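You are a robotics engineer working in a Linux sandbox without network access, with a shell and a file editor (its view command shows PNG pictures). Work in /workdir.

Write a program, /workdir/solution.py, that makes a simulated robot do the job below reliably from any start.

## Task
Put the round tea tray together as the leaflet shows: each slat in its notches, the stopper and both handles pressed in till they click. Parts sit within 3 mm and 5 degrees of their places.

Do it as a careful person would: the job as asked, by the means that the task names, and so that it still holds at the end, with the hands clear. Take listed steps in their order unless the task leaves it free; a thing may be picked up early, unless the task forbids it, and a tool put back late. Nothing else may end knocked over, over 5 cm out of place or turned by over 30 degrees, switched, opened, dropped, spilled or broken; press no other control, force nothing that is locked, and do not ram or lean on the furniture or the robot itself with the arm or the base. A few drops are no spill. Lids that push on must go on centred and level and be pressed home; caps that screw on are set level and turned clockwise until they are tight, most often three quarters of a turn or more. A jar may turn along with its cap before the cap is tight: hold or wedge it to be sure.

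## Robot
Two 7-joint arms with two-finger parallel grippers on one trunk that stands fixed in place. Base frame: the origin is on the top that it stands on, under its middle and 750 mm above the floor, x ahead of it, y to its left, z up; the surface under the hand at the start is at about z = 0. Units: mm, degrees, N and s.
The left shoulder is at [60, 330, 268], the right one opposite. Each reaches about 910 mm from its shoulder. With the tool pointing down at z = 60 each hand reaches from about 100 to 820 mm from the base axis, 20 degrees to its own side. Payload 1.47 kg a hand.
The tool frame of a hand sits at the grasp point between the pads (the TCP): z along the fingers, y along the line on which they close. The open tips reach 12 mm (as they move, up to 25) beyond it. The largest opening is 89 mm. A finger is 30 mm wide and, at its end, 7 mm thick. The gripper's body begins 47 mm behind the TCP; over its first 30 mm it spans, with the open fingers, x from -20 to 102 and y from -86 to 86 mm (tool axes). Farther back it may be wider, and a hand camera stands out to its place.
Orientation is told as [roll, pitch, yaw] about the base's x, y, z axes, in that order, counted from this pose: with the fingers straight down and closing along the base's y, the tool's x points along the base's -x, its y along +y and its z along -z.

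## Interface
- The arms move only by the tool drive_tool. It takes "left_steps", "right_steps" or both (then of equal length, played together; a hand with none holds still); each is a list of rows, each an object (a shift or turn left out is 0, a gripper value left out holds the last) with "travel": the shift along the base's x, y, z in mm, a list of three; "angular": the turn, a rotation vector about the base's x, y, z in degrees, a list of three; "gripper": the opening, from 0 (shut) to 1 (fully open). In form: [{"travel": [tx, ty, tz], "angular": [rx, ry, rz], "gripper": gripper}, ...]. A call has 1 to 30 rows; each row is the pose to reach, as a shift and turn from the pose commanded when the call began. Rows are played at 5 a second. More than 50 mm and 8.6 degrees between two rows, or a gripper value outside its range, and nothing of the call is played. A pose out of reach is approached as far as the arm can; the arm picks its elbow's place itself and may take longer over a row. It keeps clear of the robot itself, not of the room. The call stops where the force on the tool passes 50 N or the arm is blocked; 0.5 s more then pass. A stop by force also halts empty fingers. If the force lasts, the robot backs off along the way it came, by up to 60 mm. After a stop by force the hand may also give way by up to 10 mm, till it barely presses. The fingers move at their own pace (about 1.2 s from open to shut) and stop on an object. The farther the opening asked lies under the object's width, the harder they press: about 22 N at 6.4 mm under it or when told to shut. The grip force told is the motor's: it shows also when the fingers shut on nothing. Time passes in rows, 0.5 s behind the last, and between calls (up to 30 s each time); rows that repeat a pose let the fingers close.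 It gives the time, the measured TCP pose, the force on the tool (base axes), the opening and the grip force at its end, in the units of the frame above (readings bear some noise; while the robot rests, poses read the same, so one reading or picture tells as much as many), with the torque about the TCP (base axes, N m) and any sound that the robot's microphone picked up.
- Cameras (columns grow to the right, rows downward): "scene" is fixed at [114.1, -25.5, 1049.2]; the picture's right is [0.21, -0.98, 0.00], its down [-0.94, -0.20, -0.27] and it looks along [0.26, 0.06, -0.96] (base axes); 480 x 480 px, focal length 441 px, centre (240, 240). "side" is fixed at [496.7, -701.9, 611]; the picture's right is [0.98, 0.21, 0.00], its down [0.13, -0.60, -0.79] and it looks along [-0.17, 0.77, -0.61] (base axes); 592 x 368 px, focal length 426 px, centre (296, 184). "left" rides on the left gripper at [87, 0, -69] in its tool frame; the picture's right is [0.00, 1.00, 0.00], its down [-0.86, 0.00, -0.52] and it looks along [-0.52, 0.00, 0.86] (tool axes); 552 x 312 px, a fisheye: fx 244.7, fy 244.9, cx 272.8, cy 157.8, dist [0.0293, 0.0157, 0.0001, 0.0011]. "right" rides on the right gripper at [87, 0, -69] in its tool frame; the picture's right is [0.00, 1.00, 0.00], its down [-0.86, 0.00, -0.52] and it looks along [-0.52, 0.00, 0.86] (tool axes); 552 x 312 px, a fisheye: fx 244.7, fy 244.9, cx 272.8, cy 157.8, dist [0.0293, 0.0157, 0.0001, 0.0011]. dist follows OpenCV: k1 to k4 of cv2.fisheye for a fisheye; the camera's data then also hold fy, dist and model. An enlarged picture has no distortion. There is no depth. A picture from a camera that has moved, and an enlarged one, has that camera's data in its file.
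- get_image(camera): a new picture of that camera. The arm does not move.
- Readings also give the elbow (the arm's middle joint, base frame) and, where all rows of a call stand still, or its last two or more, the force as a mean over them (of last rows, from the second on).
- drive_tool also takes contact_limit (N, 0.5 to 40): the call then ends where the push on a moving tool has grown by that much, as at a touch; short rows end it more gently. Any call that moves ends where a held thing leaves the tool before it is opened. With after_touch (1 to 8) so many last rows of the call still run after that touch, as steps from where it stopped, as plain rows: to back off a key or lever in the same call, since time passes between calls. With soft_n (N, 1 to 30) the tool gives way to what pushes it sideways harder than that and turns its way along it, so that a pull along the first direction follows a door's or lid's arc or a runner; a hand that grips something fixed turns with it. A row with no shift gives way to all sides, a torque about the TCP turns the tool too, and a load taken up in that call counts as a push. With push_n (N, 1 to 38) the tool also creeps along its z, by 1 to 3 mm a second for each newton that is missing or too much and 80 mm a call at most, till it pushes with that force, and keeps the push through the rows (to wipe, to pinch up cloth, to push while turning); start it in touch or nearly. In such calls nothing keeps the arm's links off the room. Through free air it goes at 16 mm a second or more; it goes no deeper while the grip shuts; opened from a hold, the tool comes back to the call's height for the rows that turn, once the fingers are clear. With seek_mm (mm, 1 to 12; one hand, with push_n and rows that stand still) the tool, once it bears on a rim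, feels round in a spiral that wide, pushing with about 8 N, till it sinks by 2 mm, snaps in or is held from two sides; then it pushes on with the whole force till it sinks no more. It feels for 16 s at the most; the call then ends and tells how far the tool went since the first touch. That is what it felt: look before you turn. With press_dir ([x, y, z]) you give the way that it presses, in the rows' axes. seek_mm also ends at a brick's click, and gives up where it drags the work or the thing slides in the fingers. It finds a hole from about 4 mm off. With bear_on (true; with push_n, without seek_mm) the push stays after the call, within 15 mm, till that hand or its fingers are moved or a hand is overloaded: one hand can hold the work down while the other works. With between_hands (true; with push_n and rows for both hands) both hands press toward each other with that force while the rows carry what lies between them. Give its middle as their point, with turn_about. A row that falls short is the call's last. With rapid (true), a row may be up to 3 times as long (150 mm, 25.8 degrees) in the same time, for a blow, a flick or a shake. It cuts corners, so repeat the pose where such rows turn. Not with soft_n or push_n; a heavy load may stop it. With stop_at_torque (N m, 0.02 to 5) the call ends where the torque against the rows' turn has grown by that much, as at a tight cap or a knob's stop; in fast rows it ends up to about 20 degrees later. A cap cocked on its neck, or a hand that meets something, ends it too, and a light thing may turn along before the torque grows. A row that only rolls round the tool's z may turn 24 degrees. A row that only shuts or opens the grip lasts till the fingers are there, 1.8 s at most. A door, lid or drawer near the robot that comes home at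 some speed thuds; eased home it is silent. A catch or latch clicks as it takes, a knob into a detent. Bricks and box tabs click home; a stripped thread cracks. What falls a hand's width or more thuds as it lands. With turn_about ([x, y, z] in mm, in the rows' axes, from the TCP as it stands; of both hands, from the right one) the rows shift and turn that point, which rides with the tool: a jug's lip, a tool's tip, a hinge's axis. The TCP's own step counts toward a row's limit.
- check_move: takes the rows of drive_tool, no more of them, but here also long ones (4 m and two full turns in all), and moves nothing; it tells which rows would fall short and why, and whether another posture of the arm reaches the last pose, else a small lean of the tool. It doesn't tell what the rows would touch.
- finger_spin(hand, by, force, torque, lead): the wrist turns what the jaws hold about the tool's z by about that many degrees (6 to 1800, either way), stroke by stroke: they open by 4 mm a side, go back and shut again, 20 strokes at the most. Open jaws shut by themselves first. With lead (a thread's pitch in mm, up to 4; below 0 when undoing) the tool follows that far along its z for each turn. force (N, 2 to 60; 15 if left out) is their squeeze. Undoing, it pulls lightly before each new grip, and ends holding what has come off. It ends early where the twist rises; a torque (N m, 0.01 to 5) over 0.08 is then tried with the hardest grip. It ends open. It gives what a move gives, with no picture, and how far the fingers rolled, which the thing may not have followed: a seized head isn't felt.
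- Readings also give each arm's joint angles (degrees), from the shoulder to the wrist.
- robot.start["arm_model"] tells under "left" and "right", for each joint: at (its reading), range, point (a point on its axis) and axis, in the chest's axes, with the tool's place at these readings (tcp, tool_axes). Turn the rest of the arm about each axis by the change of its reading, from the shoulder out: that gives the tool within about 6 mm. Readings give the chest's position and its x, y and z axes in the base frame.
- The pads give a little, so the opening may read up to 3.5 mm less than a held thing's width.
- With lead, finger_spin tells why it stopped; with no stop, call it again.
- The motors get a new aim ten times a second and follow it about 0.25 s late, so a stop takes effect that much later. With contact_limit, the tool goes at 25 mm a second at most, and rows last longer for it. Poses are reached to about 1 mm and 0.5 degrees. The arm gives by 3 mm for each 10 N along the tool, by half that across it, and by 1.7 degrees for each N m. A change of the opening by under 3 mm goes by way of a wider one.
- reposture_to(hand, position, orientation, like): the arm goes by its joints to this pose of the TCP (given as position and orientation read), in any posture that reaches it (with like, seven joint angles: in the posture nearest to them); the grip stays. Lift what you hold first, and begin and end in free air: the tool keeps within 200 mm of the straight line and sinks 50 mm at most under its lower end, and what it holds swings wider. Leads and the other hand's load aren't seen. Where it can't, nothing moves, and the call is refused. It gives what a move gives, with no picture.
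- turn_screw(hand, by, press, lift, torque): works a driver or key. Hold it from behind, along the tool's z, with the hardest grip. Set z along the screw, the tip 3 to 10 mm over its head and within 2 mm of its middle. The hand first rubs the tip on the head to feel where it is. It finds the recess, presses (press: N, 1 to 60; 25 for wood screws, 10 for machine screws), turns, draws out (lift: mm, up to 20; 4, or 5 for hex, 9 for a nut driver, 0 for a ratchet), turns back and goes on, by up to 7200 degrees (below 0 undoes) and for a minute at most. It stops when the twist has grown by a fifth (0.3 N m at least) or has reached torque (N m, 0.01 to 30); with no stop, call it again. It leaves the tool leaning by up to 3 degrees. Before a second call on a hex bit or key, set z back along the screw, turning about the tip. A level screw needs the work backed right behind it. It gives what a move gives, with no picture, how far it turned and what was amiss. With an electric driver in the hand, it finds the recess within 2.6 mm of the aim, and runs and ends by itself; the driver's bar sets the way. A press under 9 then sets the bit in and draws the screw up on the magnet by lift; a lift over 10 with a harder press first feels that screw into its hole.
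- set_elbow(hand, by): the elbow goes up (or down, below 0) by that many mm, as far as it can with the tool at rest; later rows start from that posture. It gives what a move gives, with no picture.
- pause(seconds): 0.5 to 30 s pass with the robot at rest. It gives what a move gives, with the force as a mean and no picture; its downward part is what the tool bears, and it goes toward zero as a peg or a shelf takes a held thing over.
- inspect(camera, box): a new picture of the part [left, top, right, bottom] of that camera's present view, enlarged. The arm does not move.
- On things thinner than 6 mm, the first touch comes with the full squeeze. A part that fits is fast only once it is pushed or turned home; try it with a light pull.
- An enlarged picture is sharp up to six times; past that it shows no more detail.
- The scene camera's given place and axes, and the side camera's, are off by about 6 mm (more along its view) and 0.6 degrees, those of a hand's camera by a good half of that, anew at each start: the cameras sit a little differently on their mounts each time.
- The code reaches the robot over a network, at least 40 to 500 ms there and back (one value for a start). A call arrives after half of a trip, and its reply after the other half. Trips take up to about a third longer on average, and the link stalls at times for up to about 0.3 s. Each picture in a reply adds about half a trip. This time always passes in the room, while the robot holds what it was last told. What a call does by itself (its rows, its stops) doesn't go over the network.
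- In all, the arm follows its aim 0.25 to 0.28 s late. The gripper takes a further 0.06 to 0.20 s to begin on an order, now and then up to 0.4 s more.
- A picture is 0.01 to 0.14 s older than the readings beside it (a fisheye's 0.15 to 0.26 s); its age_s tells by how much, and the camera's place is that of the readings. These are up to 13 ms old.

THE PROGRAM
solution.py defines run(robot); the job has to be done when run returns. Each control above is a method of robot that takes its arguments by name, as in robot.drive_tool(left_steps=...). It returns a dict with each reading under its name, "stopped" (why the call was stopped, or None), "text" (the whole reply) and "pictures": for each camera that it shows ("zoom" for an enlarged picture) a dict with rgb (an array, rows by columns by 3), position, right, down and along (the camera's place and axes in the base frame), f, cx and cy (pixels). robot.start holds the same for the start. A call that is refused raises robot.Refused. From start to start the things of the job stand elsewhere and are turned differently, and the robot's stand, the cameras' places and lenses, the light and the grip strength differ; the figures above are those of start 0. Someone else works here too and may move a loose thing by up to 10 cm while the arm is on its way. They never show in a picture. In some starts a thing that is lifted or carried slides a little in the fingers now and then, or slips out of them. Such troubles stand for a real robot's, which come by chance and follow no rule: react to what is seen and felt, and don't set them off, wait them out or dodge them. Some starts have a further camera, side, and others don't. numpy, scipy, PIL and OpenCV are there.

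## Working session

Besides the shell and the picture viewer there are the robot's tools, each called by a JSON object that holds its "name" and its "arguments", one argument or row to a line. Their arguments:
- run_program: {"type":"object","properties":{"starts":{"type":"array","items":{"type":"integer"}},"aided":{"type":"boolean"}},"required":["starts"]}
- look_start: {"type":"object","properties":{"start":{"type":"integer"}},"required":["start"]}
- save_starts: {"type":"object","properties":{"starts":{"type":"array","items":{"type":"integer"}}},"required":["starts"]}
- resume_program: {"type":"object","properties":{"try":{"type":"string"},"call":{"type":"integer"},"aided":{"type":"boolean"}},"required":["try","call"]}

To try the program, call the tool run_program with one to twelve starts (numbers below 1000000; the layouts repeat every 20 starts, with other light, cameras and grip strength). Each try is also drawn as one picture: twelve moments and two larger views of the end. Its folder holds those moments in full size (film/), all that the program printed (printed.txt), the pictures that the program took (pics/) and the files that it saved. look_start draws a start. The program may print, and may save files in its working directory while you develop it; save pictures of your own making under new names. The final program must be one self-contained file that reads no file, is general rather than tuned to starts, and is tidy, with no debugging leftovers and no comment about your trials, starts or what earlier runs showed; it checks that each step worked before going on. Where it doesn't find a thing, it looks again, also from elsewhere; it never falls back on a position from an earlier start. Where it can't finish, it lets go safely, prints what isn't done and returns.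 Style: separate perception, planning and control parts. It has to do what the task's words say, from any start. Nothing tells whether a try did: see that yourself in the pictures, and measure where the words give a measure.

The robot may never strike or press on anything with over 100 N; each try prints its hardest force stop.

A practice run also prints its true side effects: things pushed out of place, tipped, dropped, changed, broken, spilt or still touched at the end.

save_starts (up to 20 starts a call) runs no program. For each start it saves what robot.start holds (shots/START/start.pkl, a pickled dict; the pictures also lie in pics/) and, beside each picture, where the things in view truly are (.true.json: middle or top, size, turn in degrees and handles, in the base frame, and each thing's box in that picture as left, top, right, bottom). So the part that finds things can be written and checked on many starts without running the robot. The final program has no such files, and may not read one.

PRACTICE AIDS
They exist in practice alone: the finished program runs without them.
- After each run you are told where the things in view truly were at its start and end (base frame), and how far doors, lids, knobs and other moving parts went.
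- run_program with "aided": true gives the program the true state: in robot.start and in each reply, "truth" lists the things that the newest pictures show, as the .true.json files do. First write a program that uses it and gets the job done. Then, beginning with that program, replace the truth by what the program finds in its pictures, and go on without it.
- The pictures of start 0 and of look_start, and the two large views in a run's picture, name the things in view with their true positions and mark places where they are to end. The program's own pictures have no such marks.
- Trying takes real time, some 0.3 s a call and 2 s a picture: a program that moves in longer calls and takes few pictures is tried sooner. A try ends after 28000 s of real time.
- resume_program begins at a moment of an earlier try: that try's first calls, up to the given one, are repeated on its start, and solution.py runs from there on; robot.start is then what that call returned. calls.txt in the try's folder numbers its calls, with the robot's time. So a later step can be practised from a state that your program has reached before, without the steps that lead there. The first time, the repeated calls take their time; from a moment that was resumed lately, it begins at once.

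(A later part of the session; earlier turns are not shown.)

```bash
cd /workdir && cat src/00_head.py src/10_geometry.py src/20_shapes.py
```

```text
"""Puts the round tea tray together in the leaflet's order.

The hand cameras survey the table, are calibrated on the tub and then measure
each part before it is gripped, in the fingers and after it is fitted. A part
that lies the wrong way up is passed from one hand to the other.

Sections: geometry, shapes, perception, planning, control, the job.
"""
import itertools
import re
from collections import Counter
from contextlib import suppress
from dataclasses import dataclass
from functools import lru_cache, partial

import cv2
import numpy as np
from scipy import ndimage
from scipy.optimize import linear_sum_assignment
from scipy.spatial import ConvexHull, cKDTree
from scipy.spatial.transform import Rotation
# ======================================================================
# Geometry: poses are 4 x 4 matrices, lengths mm, angles degrees
# ======================================================================

X, Y, Z = np.eye(3)
TOOL_DOWN = np.diag([-1.0, 1.0, -1.0])


def unit(v):
    v = np.asarray(v, float)
    return v / np.maximum(np.linalg.norm(v, axis=-1, keepdims=True), 1e-9)


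def rot(vector):
    """Rotation matrix of a rotation vector in degrees."""
    return Rotation.from_rotvec(np.asarray(vector, float), degrees=True).as_matrix()


def rotvec(matrix):
    return Rotation.from_matrix(matrix).as_rotvec(degrees=True)


def pose(position=(0, 0, 0), rotation=None):
    T = np.eye(4)
    T[:3, 3] = position
    if rotation is not None:
        T[:3, :3] = rotation
    return T


def spin(vector):
    return pose(rotation=rot(vector))


def inv(T):
    return pose(-T[:3, :3].T @ T[:3, 3], T[:3, :3].T)


def apply(T, points):
    return np.asarray(points, float) @ T[:3, :3].T + T[:3, 3]


def shifted(T, shift):
    return pose(shift) @ T


def nudged(T, step):
    """T moved in its own frame by three shifts and a rotation vector."""
    return T @ pose(step[:3], rot(step[3:]))


def swung(T, point, turn):
    """T turned about a point."""
    return pose(point) @ spin(turn) @ pose(-point) @ T


def blend(A, B, share):
    """The pose that share of the straight way from A to B."""
    turn = rotvec(B[:3, :3] @ A[:3, :3].T)
    return pose(A[:3, 3] + share * (B[:3, 3] - A[:3, 3]), rot(share * turn) @ A[:3, :3])


def gap(A, B):
    """Distance and angle between two poses."""
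    return np.linalg.norm(A[:3, 3] - B[:3, 3]), np.linalg.norm(rotvec(A[:3, :3].T @ B[:3, :3]))


def angle_between(a, b):
    return np.degrees(np.arccos(np.clip(unit(a) @ unit(b), -1, 1)))


def heading(v):
    return np.degrees(np.arctan2(v[1], v[0]))


def roll_pitch_yaw(R):
    yaw = heading(R[:, 0])
    R = rot(-yaw * Z) @ R
    return [float(angle) for angle in (heading((R[1, 1], -R[1, 2])), heading((R[0, 0], -R[2, 0])), yaw)]


def frame_from(x=None, y=None, z=None):
    """Rotation with two given axes; z, or else x, is kept exactly."""
    if z is not None:
        z = unit(z)
        y = unit(np.cross(z, x if x is not None else np.cross(y, z)))
        return np.column_stack([np.cross(y, z), y, z])
    x = unit(x)
    z = unit(np.cross(x, y))
    return np.column_stack([x, np.cross(z, x), z])


def tool_rotation(yaw, pitch=0.0):
    """Fingers down, turned by yaw; a positive pitch points the hand camera more steeply down."""
    return rot(yaw * Z) @ rot(pitch * Y) @ TOOL_DOWN


def ring(radius, z, count, centre=(0, 0)):
    t = np.linspace(0, 2 * np.pi, count, endpoint=False)
    return np.column_stack([centre[0] + radius * np.cos(t), centre[1] + radius * np.sin(t), np.full(count, float(z))])


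class Boxes:
    """Boxes along the axes of one frame, each given as (x0, x1, y0, y1, z0, z1)."""

    def __init__(self, limits, T=None):
        self.limits = np.asarray(limits, float).reshape(-1, 3, 2)
        self.low, self.high = self.limits.min(2), self.limits.max(2)
        self.T = np.eye(4) if T is None else T

    def at(self, T):
        return Boxes(self.limits, T)

    def distance(self, points):
        """Signed distance of each point from the nearest box."""
        p = apply(inv(self.T), points)[:, None]
        out = np.maximum(self.low - p, p - self.high)
        return (np.linalg.norm(np.maximum(out, 0), axis=2) + np.minimum(out.max(2), 0)).min(1)

    def hides(self, points, eye, margin=0.0):
        """Which points a box covers as seen from eye."""
        back = inv(self.T)
        origin = apply(back, eye)
        ray = (apply(back, points) - origin)[:, None] + 1e-9
        a, b = (self.low - margin - origin) / ray, (self.high + margin - origin) / ray
        enter, leave = np.minimum(a, b).max(2), np.maximum(a, b).min(2)
        return ((enter < leave) & (enter < 1) & (enter > 0)).any(1)

    def corners(self):
        pick = np.array(list(itertools.product((0, 1), repeat=3)), bool)
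        return apply(self.T, np.where(pick[None], self.high[:, None], self.low[:, None]))

    def surface(self, step):
        """Points on the boxes' faces."""
        clouds = []
        for low, high in zip(self.low, self.high):
            lines = [np.linspace(a, b, int(np.ceil((b - a) / step)) + 1) for a, b in zip(low, high)]
            p = np.stack(np.meshgrid(*lines, indexing="ij"), -1).reshape(-1, 3)
            clouds.append(p[((p == low) | (p == high)).any(1)])
        return apply(self.T, np.vstack(clouds))
# ======================================================================
# Shapes: the gripper, the tub and the parts, with the ways to hold them
# ======================================================================

FULL_OPENING = 89.0
HALF_FINGER = 15.5
CAMERA_MOUNT = pose((86.7, 0, -69.2), frame_from(x=Y, z=(-0.5177, 0, 0.8556)))


def tip_reach(opening):
    """How far the finger tips stand beyond the TCP."""
    return np.sqrt(55.0 ** 2 - (opening / 2 - 9) ** 2) - 30.2


def gripper_boxes(opening):
    """The gripper in its tool frame; the first four boxes are the fingers."""
    y, tip, x = opening / 2, tip_reach(opening), HALF_FINGER
    fingers = [(-x, x, s * y, s * (y + 7), tip - 40, tip) for s in (1, -1)]
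    fingers += [(-9, 9, s * (y + 7), s * (y + 13.5), tip - 40, tip - 10.5) for s in (1, -1)]
    linkage = [(-x, x, s * max(y - 8, 0), s * (y + 19), tip - 56, tip - 38) for s in (1, -1)]
    linkage += [(-x, x, -52 - 0.38 * opening, 52 + 0.38 * opening, -85, tip - 54)]
    body = [(-22, 30, -52, 52, -80, -46), (-38, 38, -52, 52, -175, -78), (-57, -33, -16, 16, -119, -80),
            (70, 110, -14, 14, -98, -62), (30, 85, -14, 14, -125, -80), (-38, 38, -38, 38, -250, -175)]
    return Boxes(fingers + linkage + body)


@lru_cache(maxsize=64)
def gripper_skin(opening):
    """Points on the gripper, dense on the fingers."""
    limits = gripper_boxes(opening).limits
    return np.vstack([Boxes(limits[:4]).surface(4), Boxes(limits[4:7]).surface(12), Boxes(limits[7:]).surface(22)])


def tint(red=0.0, yellow=0.0, light=0.0):
    """Weights on log R, G, B that measure red over green, green over blue, and brightness."""
    return np.array([red, yellow - red, -yellow], np.float32) + np.float32(light / 3)


LIGHT = tint(light=1)
# A finish is the tint by which it stands out, and the range of its red against its yellow.
PALE, DARK = (tint(0.3, 0.8, 0.18), (-9, 0.055)), (tint(1, -0.2, 0.06), (0.035, 0.6))
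BRASS, RED = (tint(0, 0.7, 0.12), (-9, 0.07)), (tint(0.6, -0.2, 0), (0.45, 9))


def block(x0, x1, y0, y1, z0, z1):
    return np.array(list(itertools.product((x0, x1), (y0, y1), (z0, z1))), float)


def turned(*profile, x=0.0):
    """Corners of an upright round piece with the given (radius, height) rings."""
    return np.vstack([ring(radius, z, 24, (x, 0)) for radius, z in profile])


@dataclass(eq=False)
class Grip:
    T: np.ndarray       # the tool in the part's frame
    width: float
    cost: float
    fits: bool          # the part can be fitted in this grip


def grips(point, approach, closing, width, cost=0.0, fits=False, leans=(0, 15, -15, 30, -30)):
    """Grips whose finger tips reach down to point, both ways round and leaning about the closing line."""
    found = []
    for sign, lean in itertools.product((1, -1), leans):
        upright = frame_from(y=sign * np.asarray(closing), z=approach)
        R = upright @ rot(lean * Y)
        low_corner = -np.sign(lean) * HALF_FINGER * R[:, 0]
        aside = low_corner @ upright[:, 0] * (1 - 0.8 * min(abs(lean) / 30, 1))
        tips = np.asarray(point, float) - low_corner + aside * upright[:, 0]
        found.append(Grip(pose(tips - tip_reach(width) * R[:, 2], R), width, cost + (lean / 20) ** 2, fits))
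    return found


class Shape:
    """A part as convex pieces about its middle: x along it, z up when it is fitted."""

    def __init__(self, name, finish, pieces, symmetries, holds):
        self.name, self.kind, self.pieces, self.symmetries = name, name.split()[-1], pieces, symmetries
        self.tint, self.shade = finish
        self.long = self.kind in ("slat", "bearer")
        self.corners = np.vstack(pieces)
        self.size = np.ptp(self.corners, axis=0)
        self.grips = sorted(holds, key=lambda grip: grip.cost)
        self.skin = np.vstack([self._skin(piece) for piece in pieces])
        self.outline = self.skin[np.unique(np.floor(self.skin / 5), axis=0, return_index=True)[1]]

    @staticmethod
    def _skin(piece):
        lines = [np.linspace(a, b, int((b - a) / 1.2) + 2) for a, b in zip(piece.min(0), piece.max(0))]
        grid = np.stack(np.meshgrid(*lines), -1).reshape(-1, 3)
        faces = ConvexHull(piece).equations
        outside = (grid @ faces[:, :3].T + faces[:, 3]).max(1)
        return grid[(outside < 0.1) & (outside > -1.2)]

    def resembles(self, other):
        return other is self or (self.long and other.long)

    def lying_at(self, position, turn):
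        """The ways in which the part may rest at a place; turn is the heading of a long part."""
        ways = {"slat": [(turn, 0), (turn, 90)],
                "bearer": [(turn, roll) for roll in (0, 90, -90, 180)],
                "handle": [(yaw, roll) for yaw in range(0, 360, 30) for roll in (0, 90) if roll or yaw < 180],
                "stopper": [(0, 0), (0, 180)] + [(yaw, roll) for yaw in range(0, 360, 45) for roll in (40, 100)]}
        return [pose(position, rot(yaw * Z) @ rot(roll * X)) for yaw, roll in ways[self.kind]]

    def error(self, A, B):
        """Distance and angle between two poses of the part, allowing for its symmetry."""
        if self.kind == "stopper":
            return gap(A, B)[0], angle_between(A[:3, 2], B[:3, 2])
        return min((gap(A @ S, B) for S in self.symmetries), key=lambda pair: pair[1])


HALF_TURN = [pose(), spin(180 * Z)]
NOTCH_PITCH = 23.0


def slat(name, finish, length):
    profile = (5.8, -7), (6.5, -6.3), (6.5, 6.3), (5.8, 7)
    pieces = [np.vstack([turned(*profile, x=s * (length / 2 - 6.5)) for s in (1, -1)])]
    holds = []
    for x, s in itertools.product((0, 15, -15, 35, -35, 50, -50), (1, -1)):
        if abs(x) < length / 2 - 5:
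            holds += grips((x, 0, 0), -s * Z, Y, 13, (x / 20) ** 2, fits=True)
            holds += grips((x, -s, 0), -s * Y, Z, 14, abs(abs(x) - 40) / 8)
    return Shape(name, finish, pieces, HALF_TURN + [spin(180 * X), spin(180 * Y)], holds)


def bearer():
    pieces = [block(-79, 79, -4, 4, -12, 6)]
    for middle in NOTCH_PITCH * np.arange(-3.5, 4):
        a, b = np.clip([middle - 4.6, middle + 4.6], -79, 79)
        top = np.where(np.abs([a, b]) < 79, [a + 1.5, b - 1.5], [a, b])
        pieces.append(np.vstack([block(a, b, -4, 4, 5, 10.5), block(*top, -4, 4, 11, 12)]))
    holds = []
    for x in (0, 15, -15, 28, -28):
        holds += grips((x, 0, -2), -Z, Y, 8, (x / 20) ** 2, fits=True)
    for x, s in itertools.product((23, -23, 46, -46, 68, -68), (1, -1)):
        holds += grips((x, -2 * s, 0), -s * Y, Z, 24, abs(abs(x) - 46) / 15, leans=(0, 10, -10))
        holds += grips((x, 0, 2 * s), s * Z, Y, 8, abs(abs(x) - 46) / 15)
    return Shape("bearer", PALE, pieces, HALF_TURN, holds)


def handle():
    def section(s, angle):
        out = np.array([s * np.cos(np.radians(angle)), 0, np.sin(np.radians(angle))])
        return np.array([s * 11, 0, 7.5]) + 10 * out + ring(4, 0, 16)[:, :2] @ np.array([out, Y])

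    pieces = [np.vstack([section(1, 90), section(-1, 90)])]
    for s in (1, -1):
        pieces += [np.vstack([section(s, a), section(s, a + 22.5)]) for a in np.arange(0, 90, 22.5)]
        pieces += [turned((r, z0), (r, z1), x=21 * s) for r, z0, z1 in ((4, -12, 7.5), (5.5, -14.5, -11.5), (3, -21.5, -14))]
    holds = []
    for s in (1, -1):
        holds += grips((8 * s, 0, 0), -Z, Y, 8, fits=True, leans=(0, 15, -15, 30, -30, 40, -40))
        holds += grips((5 * s, 0, 0), -Z, Y, 8, 0.3, fits=True, leans=(0, 15, -15))
        holds += grips((17 * s, 0, 0), -Z, Y, 8, 2.5, fits=True, leans=(0, 15, -15, 30, -30, 36, -36))
        holds += grips((0, -3 * s, 5), -s * Y, X, 50, leans=(0, 10, -10, 20, -20))
        holds += grips((0, -3 * s, 9), -s * Y, X, 50, 1, leans=(0, 10, -10))
        holds += grips((0, -3 * s, -14), -s * Y, X, 53, 2, leans=(0, 10, -10))
        holds += grips((0, -3 * s, 17.5), -s * Y, Z, 8, 3, leans=(22, -22, 30, -30, 40, -40))
    holds += grips((0, 0, -6), -Z, X, 50, 5, fits=True)
    return Shape("handle", BRASS, pieces, HALF_TURN, holds)


def stopper():
    pieces = [turned((3.8, -11), (4.6, -10.2), (4.6, -4)), turned((9.5, -5), (9.5, -2)), turned((7, -3), (7, 9.5), (5.8, 11))]
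    turns = [spin(angle * Z) for angle in range(0, 360, 30)]
    holds = grips((0, 0, -0.5), -Z, Y, 14, fits=True, leans=(0, 15, 22, 30, 37, 44))
    holds += grips((0, 0, 3.5), -Z, Y, 14, 1, fits=True, leans=(0, 20))
    holds += grips((0, 0, -1), Z, Y, 19, leans=(0, 20)) + grips((9, 0, -1), Z, Y, 19, 1.5, leans=(0,))
    holds += grips((0, 0, -6), Z, Y, 9, 1, leans=(0,))
    holds += grips((-5, 0, -15), -X, Y, 19, leans=(0,))
    holds += grips((-5.5, 0, -3.5), -X, Y, 19, 1, leans=(25, -25, 35, -35, 45, -45))
    holds = [Grip(S @ grip.T, grip.width, grip.cost, grip.fits) for grip in holds for S in turns]
    return Shape("stopper", RED, pieces, turns, holds)


STOPPER, BEARER, HANDLE = stopper(), bearer(), handle()
SLATS = [slat("longest dark slat", DARK, 168), slat("long pale slat", PALE, 161),
         slat("short dark slat", DARK, 138), slat("short pale slat", PALE, 84)]

# The tub's frame: x along the bearers, y from ear to ear, z up from the table.
TUB_RADIUS, TUB_HEIGHT, TUB_FLOOR = 95.0, 42.0, 10.0
BEARER_Y, HOLE_X, HOLE_Y = 26.3, 21.0, 106.1
BOARD_HEIGHT, CLOTH_HEIGHT = 7.5, 17.0


@dataclass(eq=False)
class Place:
    """Where a part belongs in the tub's frame; it enters its seat depth mm above that."""
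    shape: Shape
    T: np.ndarray
    depth: float
    clicks: bool = False


def leaflet():
    """The places in the order in which they are filled."""
    places = [Place(STOPPER, pose((0, 0, TUB_FLOOR + 5)), 6, clicks=True)]
    places += [Place(BEARER, pose((0, s * BEARER_Y, TUB_FLOOR + 12)), 12) for s in (1, -1)]
    for notch in (0, 1, -1, 2, -2, 3, -3):
        places.append(Place(SLATS[abs(notch)], pose((notch * NOTCH_PITCH, 0, TUB_FLOOR + 25), rot(90 * Z)), 6))
    return places + [Place(HANDLE, pose((0, s * HOLE_Y, TUB_HEIGHT + 13.3)), 8, clicks=True) for s in (1, -1)]


def tub_boxes():
    """The tub's outer form, with its ears."""
    body = [(-x, x, -y, y, 0, TUB_HEIGHT) for x, y, _ in ring(TUB_RADIUS + 1, 0, 60)[1:15]]
    return Boxes(body + [(-32, 32, -115, 115, TUB_HEIGHT - 10, TUB_HEIGHT)])


@lru_cache(maxsize=1)
def tub_skin():
    """Points over the tub's floor, rim and ears."""
    x, y = np.mgrid[-96:96:0.7, -116:116:0.7].reshape(2, -1)
    radius = np.hypot(x, y)
    inside = (radius < TUB_RADIUS) | ((np.abs(x) < 32) & (np.abs(y) < 115.2))
    return np.column_stack([x, y, np.where(radius > 88, TUB_HEIGHT, TUB_FLOOR)])[inside]
```

```bash
cd /workdir && cat src/30_perception.py
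```

```text
# ======================================================================
# Perception: pictures, tall things, the tub and the parts
# ======================================================================

class View:
    """An enlarged picture of a hand camera, with the grippers that may cover things in it."""

    def __init__(self, picture, T, hand, shields):
        self.mounted, self.hand, self.shields = T, hand, shields
        self.f, self.centre = picture["f"], np.array([picture["cx"], picture["cy"]]) - 0.5
        self.log = np.log(cv2.GaussianBlur(picture["rgb"].astype(np.float32), (0, 0), 0.7) + 6)
        self.size = np.array(self.log.shape[1::-1])

    @property
    def T(self):
        return nudged(self.mounted, self.hand.camera_error)

    def project(self, points, T=None):
        """Pixels of the points, and the mm that a pixel spans there."""
        seen = apply(inv(self.T if T is None else T), points)
        scale = np.maximum(seen[..., 2], 1) / self.f
        return self.centre + seen[..., :2] / scale[..., None], scale

    def rays(self, pixels):
        return np.concatenate([(pixels - self.centre) / self.f, np.ones_like(pixels[..., :1])], -1) @ self.T[:3, :3].T

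    def sample(self, pixels, image=None):
        pixels = pixels.astype(np.float32)
        return cv2.remap(self.log if image is None else image, pixels[..., 0], pixels[..., 1], cv2.INTER_LINEAR,
                         borderMode=cv2.BORDER_REPLICATE)

    def open_mask(self):
        """The pixels that no gripper covers."""
        mask = np.ones(self.size[::-1], np.uint8)
        for shield in self.shields:
            for corners in shield.corners():
                cut = np.linspace(corners[:, None], corners[None], 9).reshape(-1, 3)
                pixels, scale = self.project(cut)
                pixels = pixels[scale * self.f > 20]
                if len(pixels) > 2:
                    cv2.fillConvexPoly(mask, cv2.convexHull(pixels.astype(np.int32)), 0)
        mask[[0, -1]] = mask[:, [0, -1]] = 0
        return cv2.erode(mask, np.ones((15, 15), np.uint8))

    def shows(self, points, pixels):
        shown = ((pixels > 4) & (pixels < self.size - 5)).all(1)
        for shield in self.shields:
            shown &= ~shield.hides(points, self.T[:3, 3], 0.3)
        return shown


class Plan:
    """A level grid over the table, on which pictures are laid."""

    def __init__(self, views, height, cell=2.0):
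        feet = np.array([view.T[:2, 3] for view in views])
        self.corner, self.cell = np.maximum(feet.min(0) - 380, (60, -700)), cell
        counts = (np.minimum(feet.max(0) + 300, (720, 700)) - self.corner) / cell
        self.points = self.place(np.moveaxis(np.indices(counts.astype(int)), 0, -1), height)
        self.layers = []
        for view in views:
            pixels = view.project(self.points)[0]
            self.layers.append((view.sample(pixels), view.sample(pixels, view.open_mask()) > 0))

    def place(self, cells, height):
        cells = np.asarray(cells, float)
        return np.concatenate([self.corner + self.cell * cells, np.full_like(cells[..., :1], height)], -1)

    def cells(self, points):
        return (points[..., :2] - self.corner) / self.cell

    def fuse(self, measure):
        """Mean of a measure over the pictures, where the better lit ones count more."""
        total, weight = 0.0, 1e-6
        for log, seen in self.layers:
            if seen.any():
                light = log @ LIGHT
                share = seen * np.exp(2 * cv2.blur(light - np.median(light[seen]), (9, 9)))
                total, weight = total + share * measure(log, seen), weight + share
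        return (total / weight).astype(np.float32)


def clutter_map(views):
    """A function that tells how much detail the table shows at some points; bare table has least."""
    def detail(log, _):
        return np.abs(cv2.GaussianBlur(log, (0, 0), 0.8) - cv2.GaussianBlur(log, (0, 0), 3)).max(2)

    plan = Plan(views, 0, cell=2.5)
    amount = plan.fuse(detail)
    amount = cv2.blur(np.where(amount > 0, amount, amount.max() / 4), (17, 17))
    return lambda points: ndimage.map_coordinates(amount, plan.cells(points).T, order=0, cval=1).mean()


def grey_things(views):
    """Points over what is greyer than the wooden table: the low boards, and the cloth, which is lighter and higher.
    Glare looks grey too, but not from all sides."""
    plan, warmths, lights = Plan(views, 8), [], []
    for log, seen in plan.layers:
        for values, weights in ((warmths, tint(1, 1)), (lights, LIGHT)):
            value = cv2.blur(log @ weights, (3, 3))
            values.append(np.where(seen, value - np.median(value[seen]), -9))
    lightest = np.max(lights, 0)
    warmth = np.where(np.array(lights) > lightest - 0.5, warmths, -9).max(0)
    grey = ndimage.binary_opening((warmth < -0.15) & (lightest > -9), iterations=2)
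    labels, heights = ndimage.label(ndimage.binary_closing(grey, iterations=2))[0], np.zeros(grey.shape)
    for label in np.flatnonzero(np.bincount(labels.ravel()) > 400)[1:]:
        region = labels == label
        table = np.percentile(lightest[ndimage.binary_dilation(region, iterations=20) & ~region], 65)
        heights[region] = CLOTH_HEIGHT if np.median(lightest[region]) > table + 0.14 else BOARD_HEIGHT
    return np.column_stack([plan.points[heights > 0, :2], heights[heights > 0]])


def tall_points(views, floor=48.0):
    """Points on things taller than the parts, by a plane sweep through nearby pictures."""
    def texture(view):
        small = cv2.resize(view.log, None, fx=0.5, fy=0.5, interpolation=cv2.INTER_AREA)
        detail = small - cv2.GaussianBlur(small, (0, 0), 2.5)
        return np.dstack([detail @ LIGHT, view.open_mask()[::2, ::2]])

    main, eye = views[0], views[0].T[:3, 3]
    (own, seen), others = np.moveaxis(texture(main), 2, 0), [(view, texture(view)) for view in views[1:]]
    rays = main.rays(2 * np.moveaxis(np.indices(own.shape)[::-1], 0, -1) + 0.5)
    heights = eye[2] - 1 / np.linspace(1 / (eye[2] + 150), 1 / (eye[2] - 310), 90)
    frame = np.array([(0, 0), (0, 99), (99, 99), (99, 0)])
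    energy, costs = cv2.blur(own * own, (7, 7)), []
    for height in heights:
        corners = rays[frame[:, 1], frame[:, 0]]
        corners = eye + corners * (height - eye[2]) / corners[:, 2:]
        worst = 0
        for view, image in others:
            warp = cv2.getPerspectiveTransform(np.float32(view.project(corners)[0] - 0.5) / 2, np.float32(frame))
            theirs, covered = np.moveaxis(cv2.warpPerspective(image, warp, own.shape[::-1]), 2, 0)
            cost = cv2.blur((own - theirs) ** 2, (7, 7)) / (energy + cv2.blur(theirs * theirs, (7, 7)) + 1e-4)
            worst = np.maximum(worst, np.where(covered > 0.99, cost, -1 if height < floor and height > -10 else 1))
        costs.append(worst)
    costs = np.array(costs, np.float32)
    best, least = costs.argmin(0), costs.min(0)
    rival = np.where(np.abs(np.arange(len(heights))[:, None, None] - best) > 3, costs, 1).min(0)
    low = costs[heights < floor - 12].min(0)
    sure = (seen > 0) & (energy > 3e-4) & (least < 0.2) & (least < 0.7 * rival) & (least < 0.5 * low)
    sure &= (heights[best] > floor) & (best < len(heights) - 1)
    points = eye + rays[sure] * ((heights[best[sure]] - eye[2]) / rays[sure][:, 2])[:, None]
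    return points[cKDTree(points).query_ball_point(points, 12, return_length=True) >= 25] if sure.any() else points


def solid_points(points, least=120):
    """The points without the small specks among them."""
    if not len(points):
        return points
    cells = ((points[:, :2] - points[:, :2].min(0)) // 8).astype(int)
    filled = np.zeros(cells.max(0) + 1, bool)
    filled[tuple(cells.T)] = True
    labels = ndimage.label(filled, np.ones((3, 3)))[0][tuple(cells.T)]
    return points[np.bincount(labels)[labels] >= least]


@dataclass(eq=False)
class Fit:
    T: np.ndarray
    shape: Shape = None
    support: float = 0.0        # share of the model's edges that the pictures bear out
    length: float = 0.0         # mm of edge seen in a picture, on average
    mount: np.ndarray = None
    measured: bool = False      # from close by

    @property
    def cloud(self):
        return apply(self.T, self.shape.skin)

    def on_table(self):
        """The pose, raised if it reaches below the table."""
        return shifted(self.T, max(-self.cloud[:, 2].min(), 0) * Z)

    def box(self, margin=0.0):
        size = self.shape.size / 2 + margin
        return Boxes(np.column_stack([-size, size]), self.T)


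OUTLINE_MOVES = np.float32(list(itertools.product(*[np.linspace(-0.85, 0.85, 13)] * 2, *[np.linspace(-0.4, 0.4, 5)] * 2)))


def common_move(steps, pixels, normals):
    """Index along each normal under the shift, swell and turn of the whole outline that meets most edges."""
    count = steps.shape[1] // 2
    spokes = pixels - pixels.mean(0)
    spokes /= np.linalg.norm(spokes, axis=1).max()
    effects = np.column_stack([normals, (spokes * normals).sum(1), (spokes[:, ::-1] * (1, -1) * normals).sum(1)])
    some = slice(None, None, len(steps) // 110 + 1)
    table = np.pad(np.minimum(steps[some], 0.2), ((0, 0), (2 * count,) * 2)).astype(np.float32)
    index = np.float32(count * effects[some]) @ OUTLINE_MOVES.T
    index += np.float32(3 * count + 0.5 + table.shape[1] * np.arange(len(table)))[:, None]
    gain = table.take(index.astype(np.int32)).mean(0) * (1 - 0.08 * (OUTLINE_MOVES ** 2).sum(1))
    return count * (1 + effects @ OUTLINE_MOVES[gain.argmax()])


def find_steps(view, pixels, normals, weights, reach, together):
    """Offset in pixels and strength of the best edge along each normal.

    With LIGHT any step in brightness counts, else a fall of the tint outward."""
    stride = max(reach / 10, 0.7)
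    count, width = int(np.ceil(reach / stride)), 2 if weights is LIGHT else 3
    offsets = stride * np.arange(-count - width - 1, count + width + 2)
    lines = pixels[:, None] + offsets[:, None] * normals[:, None]
    aside = 1.5 * normals[:, None, ::-1] * (1, -1)
    profile = sum(view.sample(lines + k * aside) for k in (-1, 0, 1)) @ weights / 3
    if weights is not LIGHT:
        behind = np.median(profile[:, -count // 2 - width:], axis=1, keepdims=True)
        profile = 0.3 * np.tanh(np.maximum(profile - behind, -0.05) / 0.3)
    steps = ndimage.correlate1d(profile, np.r_[np.ones(width), 0, -np.ones(width)] / width)[:, width:-width]
    steps = np.abs(steps) if weights is LIGHT else steps
    inner, index = steps[:, 1:-1], np.arange(2 * count + 1)
    if together:
        near = np.exp(-((index - common_move(inner, pixels, normals)[:, None]) / 2) ** 2)
    else:
        near = 1 - 0.4 * (index / count - 1) ** 2
    peaks = (inner >= steps[:, :-2]) & (inner >= steps[:, 2:])
    best, rows = (inner * peaks * near).argmax(1), np.arange(len(steps))
    before, peak, after = (steps[rows, best + k] for k in range(3))
    between = np.clip((before - after) / np.minimum(2 * (before - 2 * peak + after), -1e-6), -0.5, 0.5)
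    return stride * (best - count + between), np.maximum(peak, 0) * peaks[rows, best]


def fit_edges(edges, T, views, weights, reaches, freedom, axes=None, calibrate=False):
    """Moves a model from pose T until its edges lie on those in the pictures.

    edges(T, view, camera) gives the edge points, their pixels, outward normals and spacing.
    reaches are the search distances of the rounds, and freedom is how far the model may shift
    and turn along axes. With calibrate, the error of the camera's mount is fitted as well."""
    axes = np.eye(3) if axes is None else axes
    mount = (4, 4, 4, 0.5, 0.5, 0.5)
    spread = np.r_[freedom, 0.3, np.full(3 * len(views), 0.3), mount if calibrate else []]
    state, fit = np.zeros(len(spread)), Fit(T)
    contrast = 0.08 if weights is LIGHT else 0.12
    for reach in reaches:
        blocks = []
        for index, view in enumerate(views):
            jitter = slice(7 + 3 * index, 10 + 3 * index)
            camera = shifted(nudged(view.T, state[-6:]) if calibrate else view.T, state[jitter])
            points, pixels, normals, spacing = edges(T, view, camera)
            if len(points) < 8:
                continue
            scale = view.project(points, camera)[1]
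            offsets, strength = find_steps(view, pixels, normals, weights, max(reach / scale.mean(), 2.5), reach > 6)
            slope = -((pixels - view.centre) * normals).sum(1) / view.f
            across = np.column_stack([normals, slope]) @ camera[:3, :3].T
            J = np.zeros((len(points), len(state)))
            J[:, :6] = np.hstack([across @ axes, np.radians(np.cross(points - T[:3, 3], across)) @ axes])
            J[:, 6], J[:, jitter] = scale * (weights is not LIGHT), -across
            if calibrate:
                lever = np.radians(np.cross(points - camera[:3, 3], across))
                J[:, -6:] = -np.hstack([across @ camera[:3, :3], lever @ camera[:3, :3]])
            blocks.append((J, offsets * scale - J[:, 6] * state[6], np.minimum(strength / contrast, 1),
                           np.maximum(0.8 * scale, 0.3), np.broadcast_to(spacing, len(points))))
        if not blocks:
            return Fit(T)
        J, miss, trust, blur, spacing = map(np.concatenate, zip(*blocks))
        step = np.zeros(len(state))
        for loose in (0.8, 0.4, 0.2, 0.12):
            width = np.maximum(loose * reach, blur)
            weight = trust ** 2 * spacing / spacing.mean() / (1 + ((miss - J @ step) / width) ** 2) ** 2 / (3 * blur ** 2)
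            step = np.linalg.solve((J.T * weight) @ J + np.diag(spread ** -2), J.T @ (weight * miss) - state / spread ** 2)
        state += step
        T = pose(T[:3, 3] + axes @ step[:3], rot(axes @ step[3:6]) @ T[:3, :3])
        borne = trust * np.exp(-0.5 * ((miss - J @ step) / blur) ** 2)
        fit = Fit(T, None, np.average(borne, weights=spacing), spacing.sum() / len(views), mount=state[-6:])
    return fit


@lru_cache(maxsize=1)
def tub_lines():
    """The tub's sharp edges as points with their directions."""
    ear = TUB_HEIGHT - 0.35
    circles = [(88.1, TUB_HEIGHT - 0.15, 70, (0, 0)), (86.1, TUB_FLOOR, 70, (0, 0)), (5.0, TUB_FLOOR - 1.5, 16, (0, 0))]
    circles += [(3.4, ear, 14, (a * HOLE_X, b * HOLE_Y)) for a in (1, -1) for b in (1, -1)]
    lines = [(ring(*circle), np.cross(Z, ring(1, 0, circle[2]))) for circle in circles]
    sides = ((-30, 115.1), (30, 115.1), 24), ((31.9, 96), (31.9, 113), 12), ((-31.9, 96), (-31.9, 113), 12)
    for s, (a, b, count) in itertools.product((1, -1), sides):
        a, b = np.r_[s * np.array(a), ear], np.r_[s * np.array(b), ear]
        lines.append((np.linspace(a, b, count), np.tile(unit(b - a), (count, 1))))
    return tuple(map(np.vstack, zip(*lines)))


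def tub_edges(T, view, camera, covers=()):
    points, along = tub_lines()
    eye = apply(inv(T), camera[:3, 3])
    at_rim = points + (eye - points) * ((TUB_HEIGHT - points[:, 2]) / (eye[2] - points[:, 2]))[:, None]
    sunk = points[:, 2] <= TUB_FLOOR
    rim = ~sunk & (np.hypot(points[:, 0], points[:, 1]) < 90)
    shown = ~(sunk & (np.hypot(at_rim[:, 0], at_rim[:, 1]) > 85.5))
    shown &= ~(rim & (((eye - points) * unit(points * (1, 1, 0))).sum(1) > -17))
    points, along = apply(T, points), along @ T[:3, :3].T
    pixels = view.project(points, camera)[0]
    shown &= view.shows(points, pixels)
    for cover in covers:
        shown &= ~cover.hides(points, camera[:3, 3], 1.5)
    normals = unit(view.project(points + 0.1 * along, camera)[0] - pixels)[:, ::-1] * (1, -1)
    return points[shown], pixels[shown], normals[shown], 3.0


def measure_tub(T, views, covers=(), rough=False, turn=10.0, calibrate=False):
    """The tub's pose from a guess at it, which may be rough, and off by about turn degrees."""
    reaches = ((14, 10, 7, 4, 3) if rough else ()) + (2.5, 2, 1.5, 1, 1)
    freedom = (20, 20, 0.2, 0.03, 0.03, turn)
    return fit_edges(partial(tub_edges, covers=covers), T, views, LIGHT, reaches, freedom, calibrate=calibrate)


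def spot_tub(views):
    """The tub's rough pose, from its green rim and ears, or None."""
    def green(log, seen):
        lit = seen & (log @ LIGHT > np.median((log @ LIGHT)[seen]) - 0.3)
        red, yellow = (v - np.median(v[lit]) for v in (log @ tint(red=1), log @ tint(yellow=1)))
        return (red < -0.06) & (yellow > -0.13)

    plan = Plan(views, TUB_HEIGHT - 4)
    mask = plan.fuse(green)
    x, y = np.indices((121, 121)) * plan.cell - 60 * plan.cell
    radius = np.hypot(x, y)
    rim, around = (radius > 84) & (radius < TUB_RADIUS), (radius > 97) & (radius < 112)
    match = cv2.filter2D(mask, -1, np.float32(rim / rim.sum() - around / around.sum()), borderType=cv2.BORDER_CONSTANT)
    if match.max() < 0.33:
        return None
    centre = plan.place(np.unravel_index(match.argmax(), match.shape), 0)
    ear = np.array([(x, s * y, 0) for x in range(-30, 31, 4) for y in (100, 104, 108, 112) for s in (1, -1)])
    options = [pose(centre, rot(angle * Z)) for angle in range(-90, 90)]
    return max(options, key=lambda T: ndimage.map_coordinates(mask, plan.cells(apply(T, ear)).T, order=1).sum())


def silhouette(T, view, camera, shape, covers=()):
    """Points along the outline of a part, as a camera sees it."""
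    corners = apply(T, shape.corners)
    flat, scale = view.project(corners, camera)
    flat = np.clip(flat, -3000, 3000).astype(np.float32)
    firsts = np.cumsum([0] + [len(piece) for piece in shape.pieces])
    hulls = [a + cv2.convexHull(flat[a:b], returnPoints=False)[:, 0] for a, b in zip(firsts, firsts[1:])]
    a, b = np.concatenate(hulls), np.concatenate([np.roll(hull, -1) for hull in hulls])
    lengths = np.linalg.norm(flat[b] - flat[a], axis=1) * (scale[a] + scale[b]) / 2
    ends = np.cumsum(lengths)
    spacing = max(2 * scale.mean(), shape.size.max() / 120, 0.6)
    along = np.arange(spacing / 2, ends[-1], spacing)
    edge = np.searchsorted(ends, along)
    a, b = a[edge], b[edge]
    points = corners[b] + ((ends[edge] - along) / lengths[edge])[:, None] * (corners[a] - corners[b])
    pixels = view.project(points, camera)[0]
    normals = unit(flat[b] - flat[a])[:, ::-1] * (1, -1)
    shown = view.shows(points, pixels)
    if len(hulls) > 1:
        body = np.zeros(view.size[::-1], np.uint8)
        for hull in hulls:
            cv2.fillConvexPoly(body, np.rint(flat[hull] * 8).astype(np.int32), 255, shift=3)
        shown &= view.sample((pixels + 2.2 * normals)[None], body)[0] < 100
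    for cover in covers:
        shown[shown] = ~cover.hides(points[shown], camera[:3, 3], 0.3)
    at_end = np.abs((points[shown] - T[:3, 3]) @ T[:3, 0]) > max(shape.size[0] / 2 - 9, 30)
    return points[shown], pixels[shown], normals[shown], spacing * (1 + 4 * at_end)


def fit_part(shape, T, views, reaches, rise=20.0, freedom=None, axes=None, covers=()):
    """Fits a part's outline. Unless a freedom is given, it may slide over the table, move up or down
    by about rise, and turn as far as its form lets that be seen."""
    if freedom is None:
        freedom = (20, 20, rise, *{"slat": (1.5, 10, 15), "bearer": (8, 8, 10)}.get(shape.kind, (20, 20, 20)))
        axes = rot(heading(T[:, 0]) * Z)
    fit = fit_edges(partial(silhouette, shape=shape, covers=covers), T, views, shape.tint, reaches, freedom, axes)
    fit.shape = shape
    return fit


def colour_agrees(fit, views, slack=0.0):
    """Whether a fitted part has the colour of its kind: red, dark wood, or yellowish."""
    points, shades = apply(fit.T, fit.shape.outline), []
    for view in views:
        pixels = view.project(points)[0]
        pixels = pixels[view.shows(points, pixels)]
        if len(pixels) > 5:
            colour = np.median(view.sample(pixels[None])[0], 0) - np.median(view.log[::8, ::8], (0, 1)) / 2
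            shades += [colour @ tint(1, -0.6)] * len(pixels)
    low, high = fit.shape.shade
    return bool(shades) and low - slack < np.median(shades) < high + slack


def best_views(views, point, count):
    """The pictures that show a point best, from different sides."""
    chosen = []
    around = point + np.vstack([ring(50, 0, 6), ring(12, 0, 6)])
    shown = {view: view.shows(around, view.project(around)[0]).mean() for view in views}
    for view in sorted(views, key=lambda view: np.linalg.norm(view.T[:3, 3] - point) / (shown[view] + 1e-3)):
        if shown[view] > 0.4 and all(np.linalg.norm(view.T[:3, 3] - other.T[:3, 3]) > 45 for other in chosen):
            chosen.append(view)
    return chosen[:count]


def best_fit(shape, guesses, views, reaches, keep=3, **options):
    """The best fit from several guesses, of which the poor ones are dropped early."""
    early = sorted((fit_part(shape, T, views, reaches[:2], **options) for T in guesses), key=lambda fit: -fit.support)
    return max((fit_part(shape, fit.T, views, reaches[2:], **options) for fit in early[:keep]), key=lambda fit: fit.support)


def measure_part(rough, views, covers, shapes):
    """A loose part's pose from close pictures, or None. Each way in which it may lie is tried, and for a long part
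    each long one among the shapes, laid from either end. If it was taken for the first shape, that has the doubt."""
    fits = []
    for shape in filter(rough.shape.resembles, dict.fromkeys(shapes)):
        excess = (shape.size[0] - rough.shape.size[0]) / 2
        guesses = [rough.T] * (shape is rough.shape)
        for x in (excess, -excess) if abs(excess) > 2 else (0,):
            guesses += shape.lying_at(apply(rough.T, x * X), heading(rough.T[:, 0]))
        fit = best_fit(shape, guesses, views, (9, 5, 3, 2, 2, 2), keep=5 if shape is rough.shape else 2, rise=8,
                       covers=covers)
        if fit.support > 0.45 and colour_agrees(fit, views, 0.07 * (fit.support > 0.65)):
            fits.append(fit)
    fit = max(fits, key=lambda fit: fit.support + 0.05 * (fit.shape is rough.shape is shapes[0]), default=None)
    if fit:
        fit.measured, fit.T = True, fit.on_table()
        if fit.shape is STOPPER:
            fit.T = pose(fit.T[:3, 3], frame_from(x=Z + 0.2 * X, z=fit.T[:3, 2]))
    return fit


def measure_held(shape, guess, tool, width, views):
    """The pose of a part that may have slid between the pads of a tool, mainly in their own plane."""
    rock, centre = 6 if width > 40 else 1.2, pose(tip_reach(width) * Z)
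    slides = [pose((x, 0, z), rot(turn * Y)) for x, z, turn in
              ((0, 0, 0), (9, 0, 0), (-9, 0, 0), (0, 6, 0), (0, 0, 12), (0, 0, -12))]
    guesses = [tool @ centre @ slide @ inv(tool @ centre) @ guess for slide in slides]
    return best_fit(shape, guesses, views, (7, 5, 3, 2, 1.5, 1, 1), freedom=(6, 0.4, 4, rock, 8, rock), axes=tool[:3, :3])


def check_held(shape, guess, tool, view):
    """The pose of a part in a tool from the tool's own camera, which cannot tell its depth or its pitch."""
    return fit_part(shape, guess, [view], (4, 3, 2, 1.5, 1), freedom=(3, 0.4, 0.02, 0.1, 0.02, 1), axes=tool[:3, :3])


def measure_fitted(shape, T, views, covers):
    """The pose of a part at or near its place T."""
    freedom = (20, 20, 8, 0.02 if shape.long else 10, 10, 15)
    return best_fit(shape, [T, shifted(T, 5 * Z)], views, (4, 3, 2, 1.5, 1.5), freedom=freedom, axes=T[:3, :3], covers=covers)


def likely_poses(shape, plan, mark, level):
    """Yields guesses at a part's pose for each peak of the match between its top view and a map of its tint."""
    size = int(shape.size.max() / 2 / plan.cell) + 7
    poses = [spin(turn * Z) for turn in range(0, 180, 4)] if shape.long else shape.lying_at((0, 0, 0), 0)
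    around = np.moveaxis(np.indices((2 * size + 1,) * 2), 0, -1) * plan.cell - size * plan.cell
    matches = []
    for T in poses:
        body = np.ones(around.shape[:2], np.uint8)
        body[tuple(np.rint(apply(T, shape.skin[::3])[:, :2] / plan.cell).astype(int).T + size)] = 0
        off = cv2.distanceTransform(body, cv2.DIST_L2, 3) * plan.cell
        body, halo = off < 1, (off > 5) & (off < 11)
        kernel = np.float32(body / body.sum() - 0.6 * halo / halo.sum())
        matches.append(cv2.filter2D(mark, -1, kernel, borderType=cv2.BORDER_CONSTANT))
    matches = np.array(matches)
    match = matches.max(0)
    while match.max() > 0.1:
        peak = np.unravel_index(match.argmax(), match.shape)
        position, order = plan.place(peak, level), np.argsort(-matches[:, peak[0], peak[1]])
        best = shifted(poses[order[0]], position)
        yield shape.lying_at(position, heading(best[:, 0])) if shape.long else [shifted(poses[k], position) for k in order[:5]]
        local = np.abs(apply(inv(best), plan.points)[..., :2])
        match[(local < (shape.size[0] / 2, 12)).all(2) if shape.long else np.linalg.norm(plan.points - position, axis=2) < 20] = 0


def overlap(fit, other):
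    """Share of one part that lies where the other does, seen from above."""
    distances = cKDTree(apply(other.T, other.shape.outline)[:, :2]).query(apply(fit.T, fit.shape.outline)[:, :2])[0]
    return np.mean(distances < 4)


def share_out(fits, wanted):
    """Picks among rival fits, at most one to a place, those that best make up the wanted shapes."""
    places = []
    for fit in sorted(fits, key=lambda fit: -fit.support):
        place = next((place for place in places if max(overlap(fit, place[0]), overlap(place[0], fit)) > 0.4), None)
        place.append(fit) if place else places.append([fit])
    table = [[next((fit for fit in place if fit.shape is shape), None) for shape in wanted] for place in places]
    worth = np.reshape([fit.support if fit else 0 for row in table for fit in row], (len(places), len(wanted)))
    return [table[row][column] for row, column in zip(*linear_sum_assignment(-worth)) if table[row][column]]


def spot_parts(views, wanted, sought, level=16.0, lowest=-4.0):
    """Rough fits of the wanted parts at about some level; sought tells for points whether a part may lie there."""
    plan = Plan(views, level + 1, cell=2.5)
    disc = cv2.getStructuringElement(cv2.MORPH_ELLIPSE, (17, 17))

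    def narrow(shape, log, seen):
        value = cv2.GaussianBlur(log @ shape.tint, (0, 0), 0.6)
        ground = cv2.dilate(cv2.erode(np.where(seen, value, 9), disc), disc)
        return np.tanh(np.maximum(value - ground - 0.04, 0) / (0.6 if shape is STOPPER else 0.2))

    free, found = sought(plan.points), []
    for group in ([BEARER, *SLATS[:3]], [SLATS[3]], [STOPPER], [HANDLE]):
        fits = []
        for shape in filter(wanted.count, group):
            mark = plan.fuse(partial(narrow, shape)) * free
            for count, guesses in enumerate(itertools.islice(likely_poses(shape, plan, mark, level), 14)):
                near, sure = best_views(views, guesses[0][:3, 3], 3), [fit for fit in fits if fit.support > 0.6]
                if count > 1 and len(group) == 1 and len(share_out(sure, [shape] * 2)) >= wanted.count(shape):
                    break
                if colour_agrees(Fit(guesses[0], shape), near) or not shape.long:
                    fit = best_fit(shape, guesses, near, (12, 7, 4, 3, 2.5), keep=2, rise=2.5)
                    if fit.support > 0.4 and lowest < fit.T[2, 3] < level + 29 and colour_agrees(fit, near):
                        fits.append(fit)
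        for fit in share_out([fit for fit in fits if all(overlap(fit, other) < 0.4 for other in found)],
                             [shape for shape in wanted if shape in group]):
            found.append(fit)
            free &= cKDTree(fit.cloud[:, :2]).query(plan.points[..., :2], distance_upper_bound=9)[0] > 9
    return found
```

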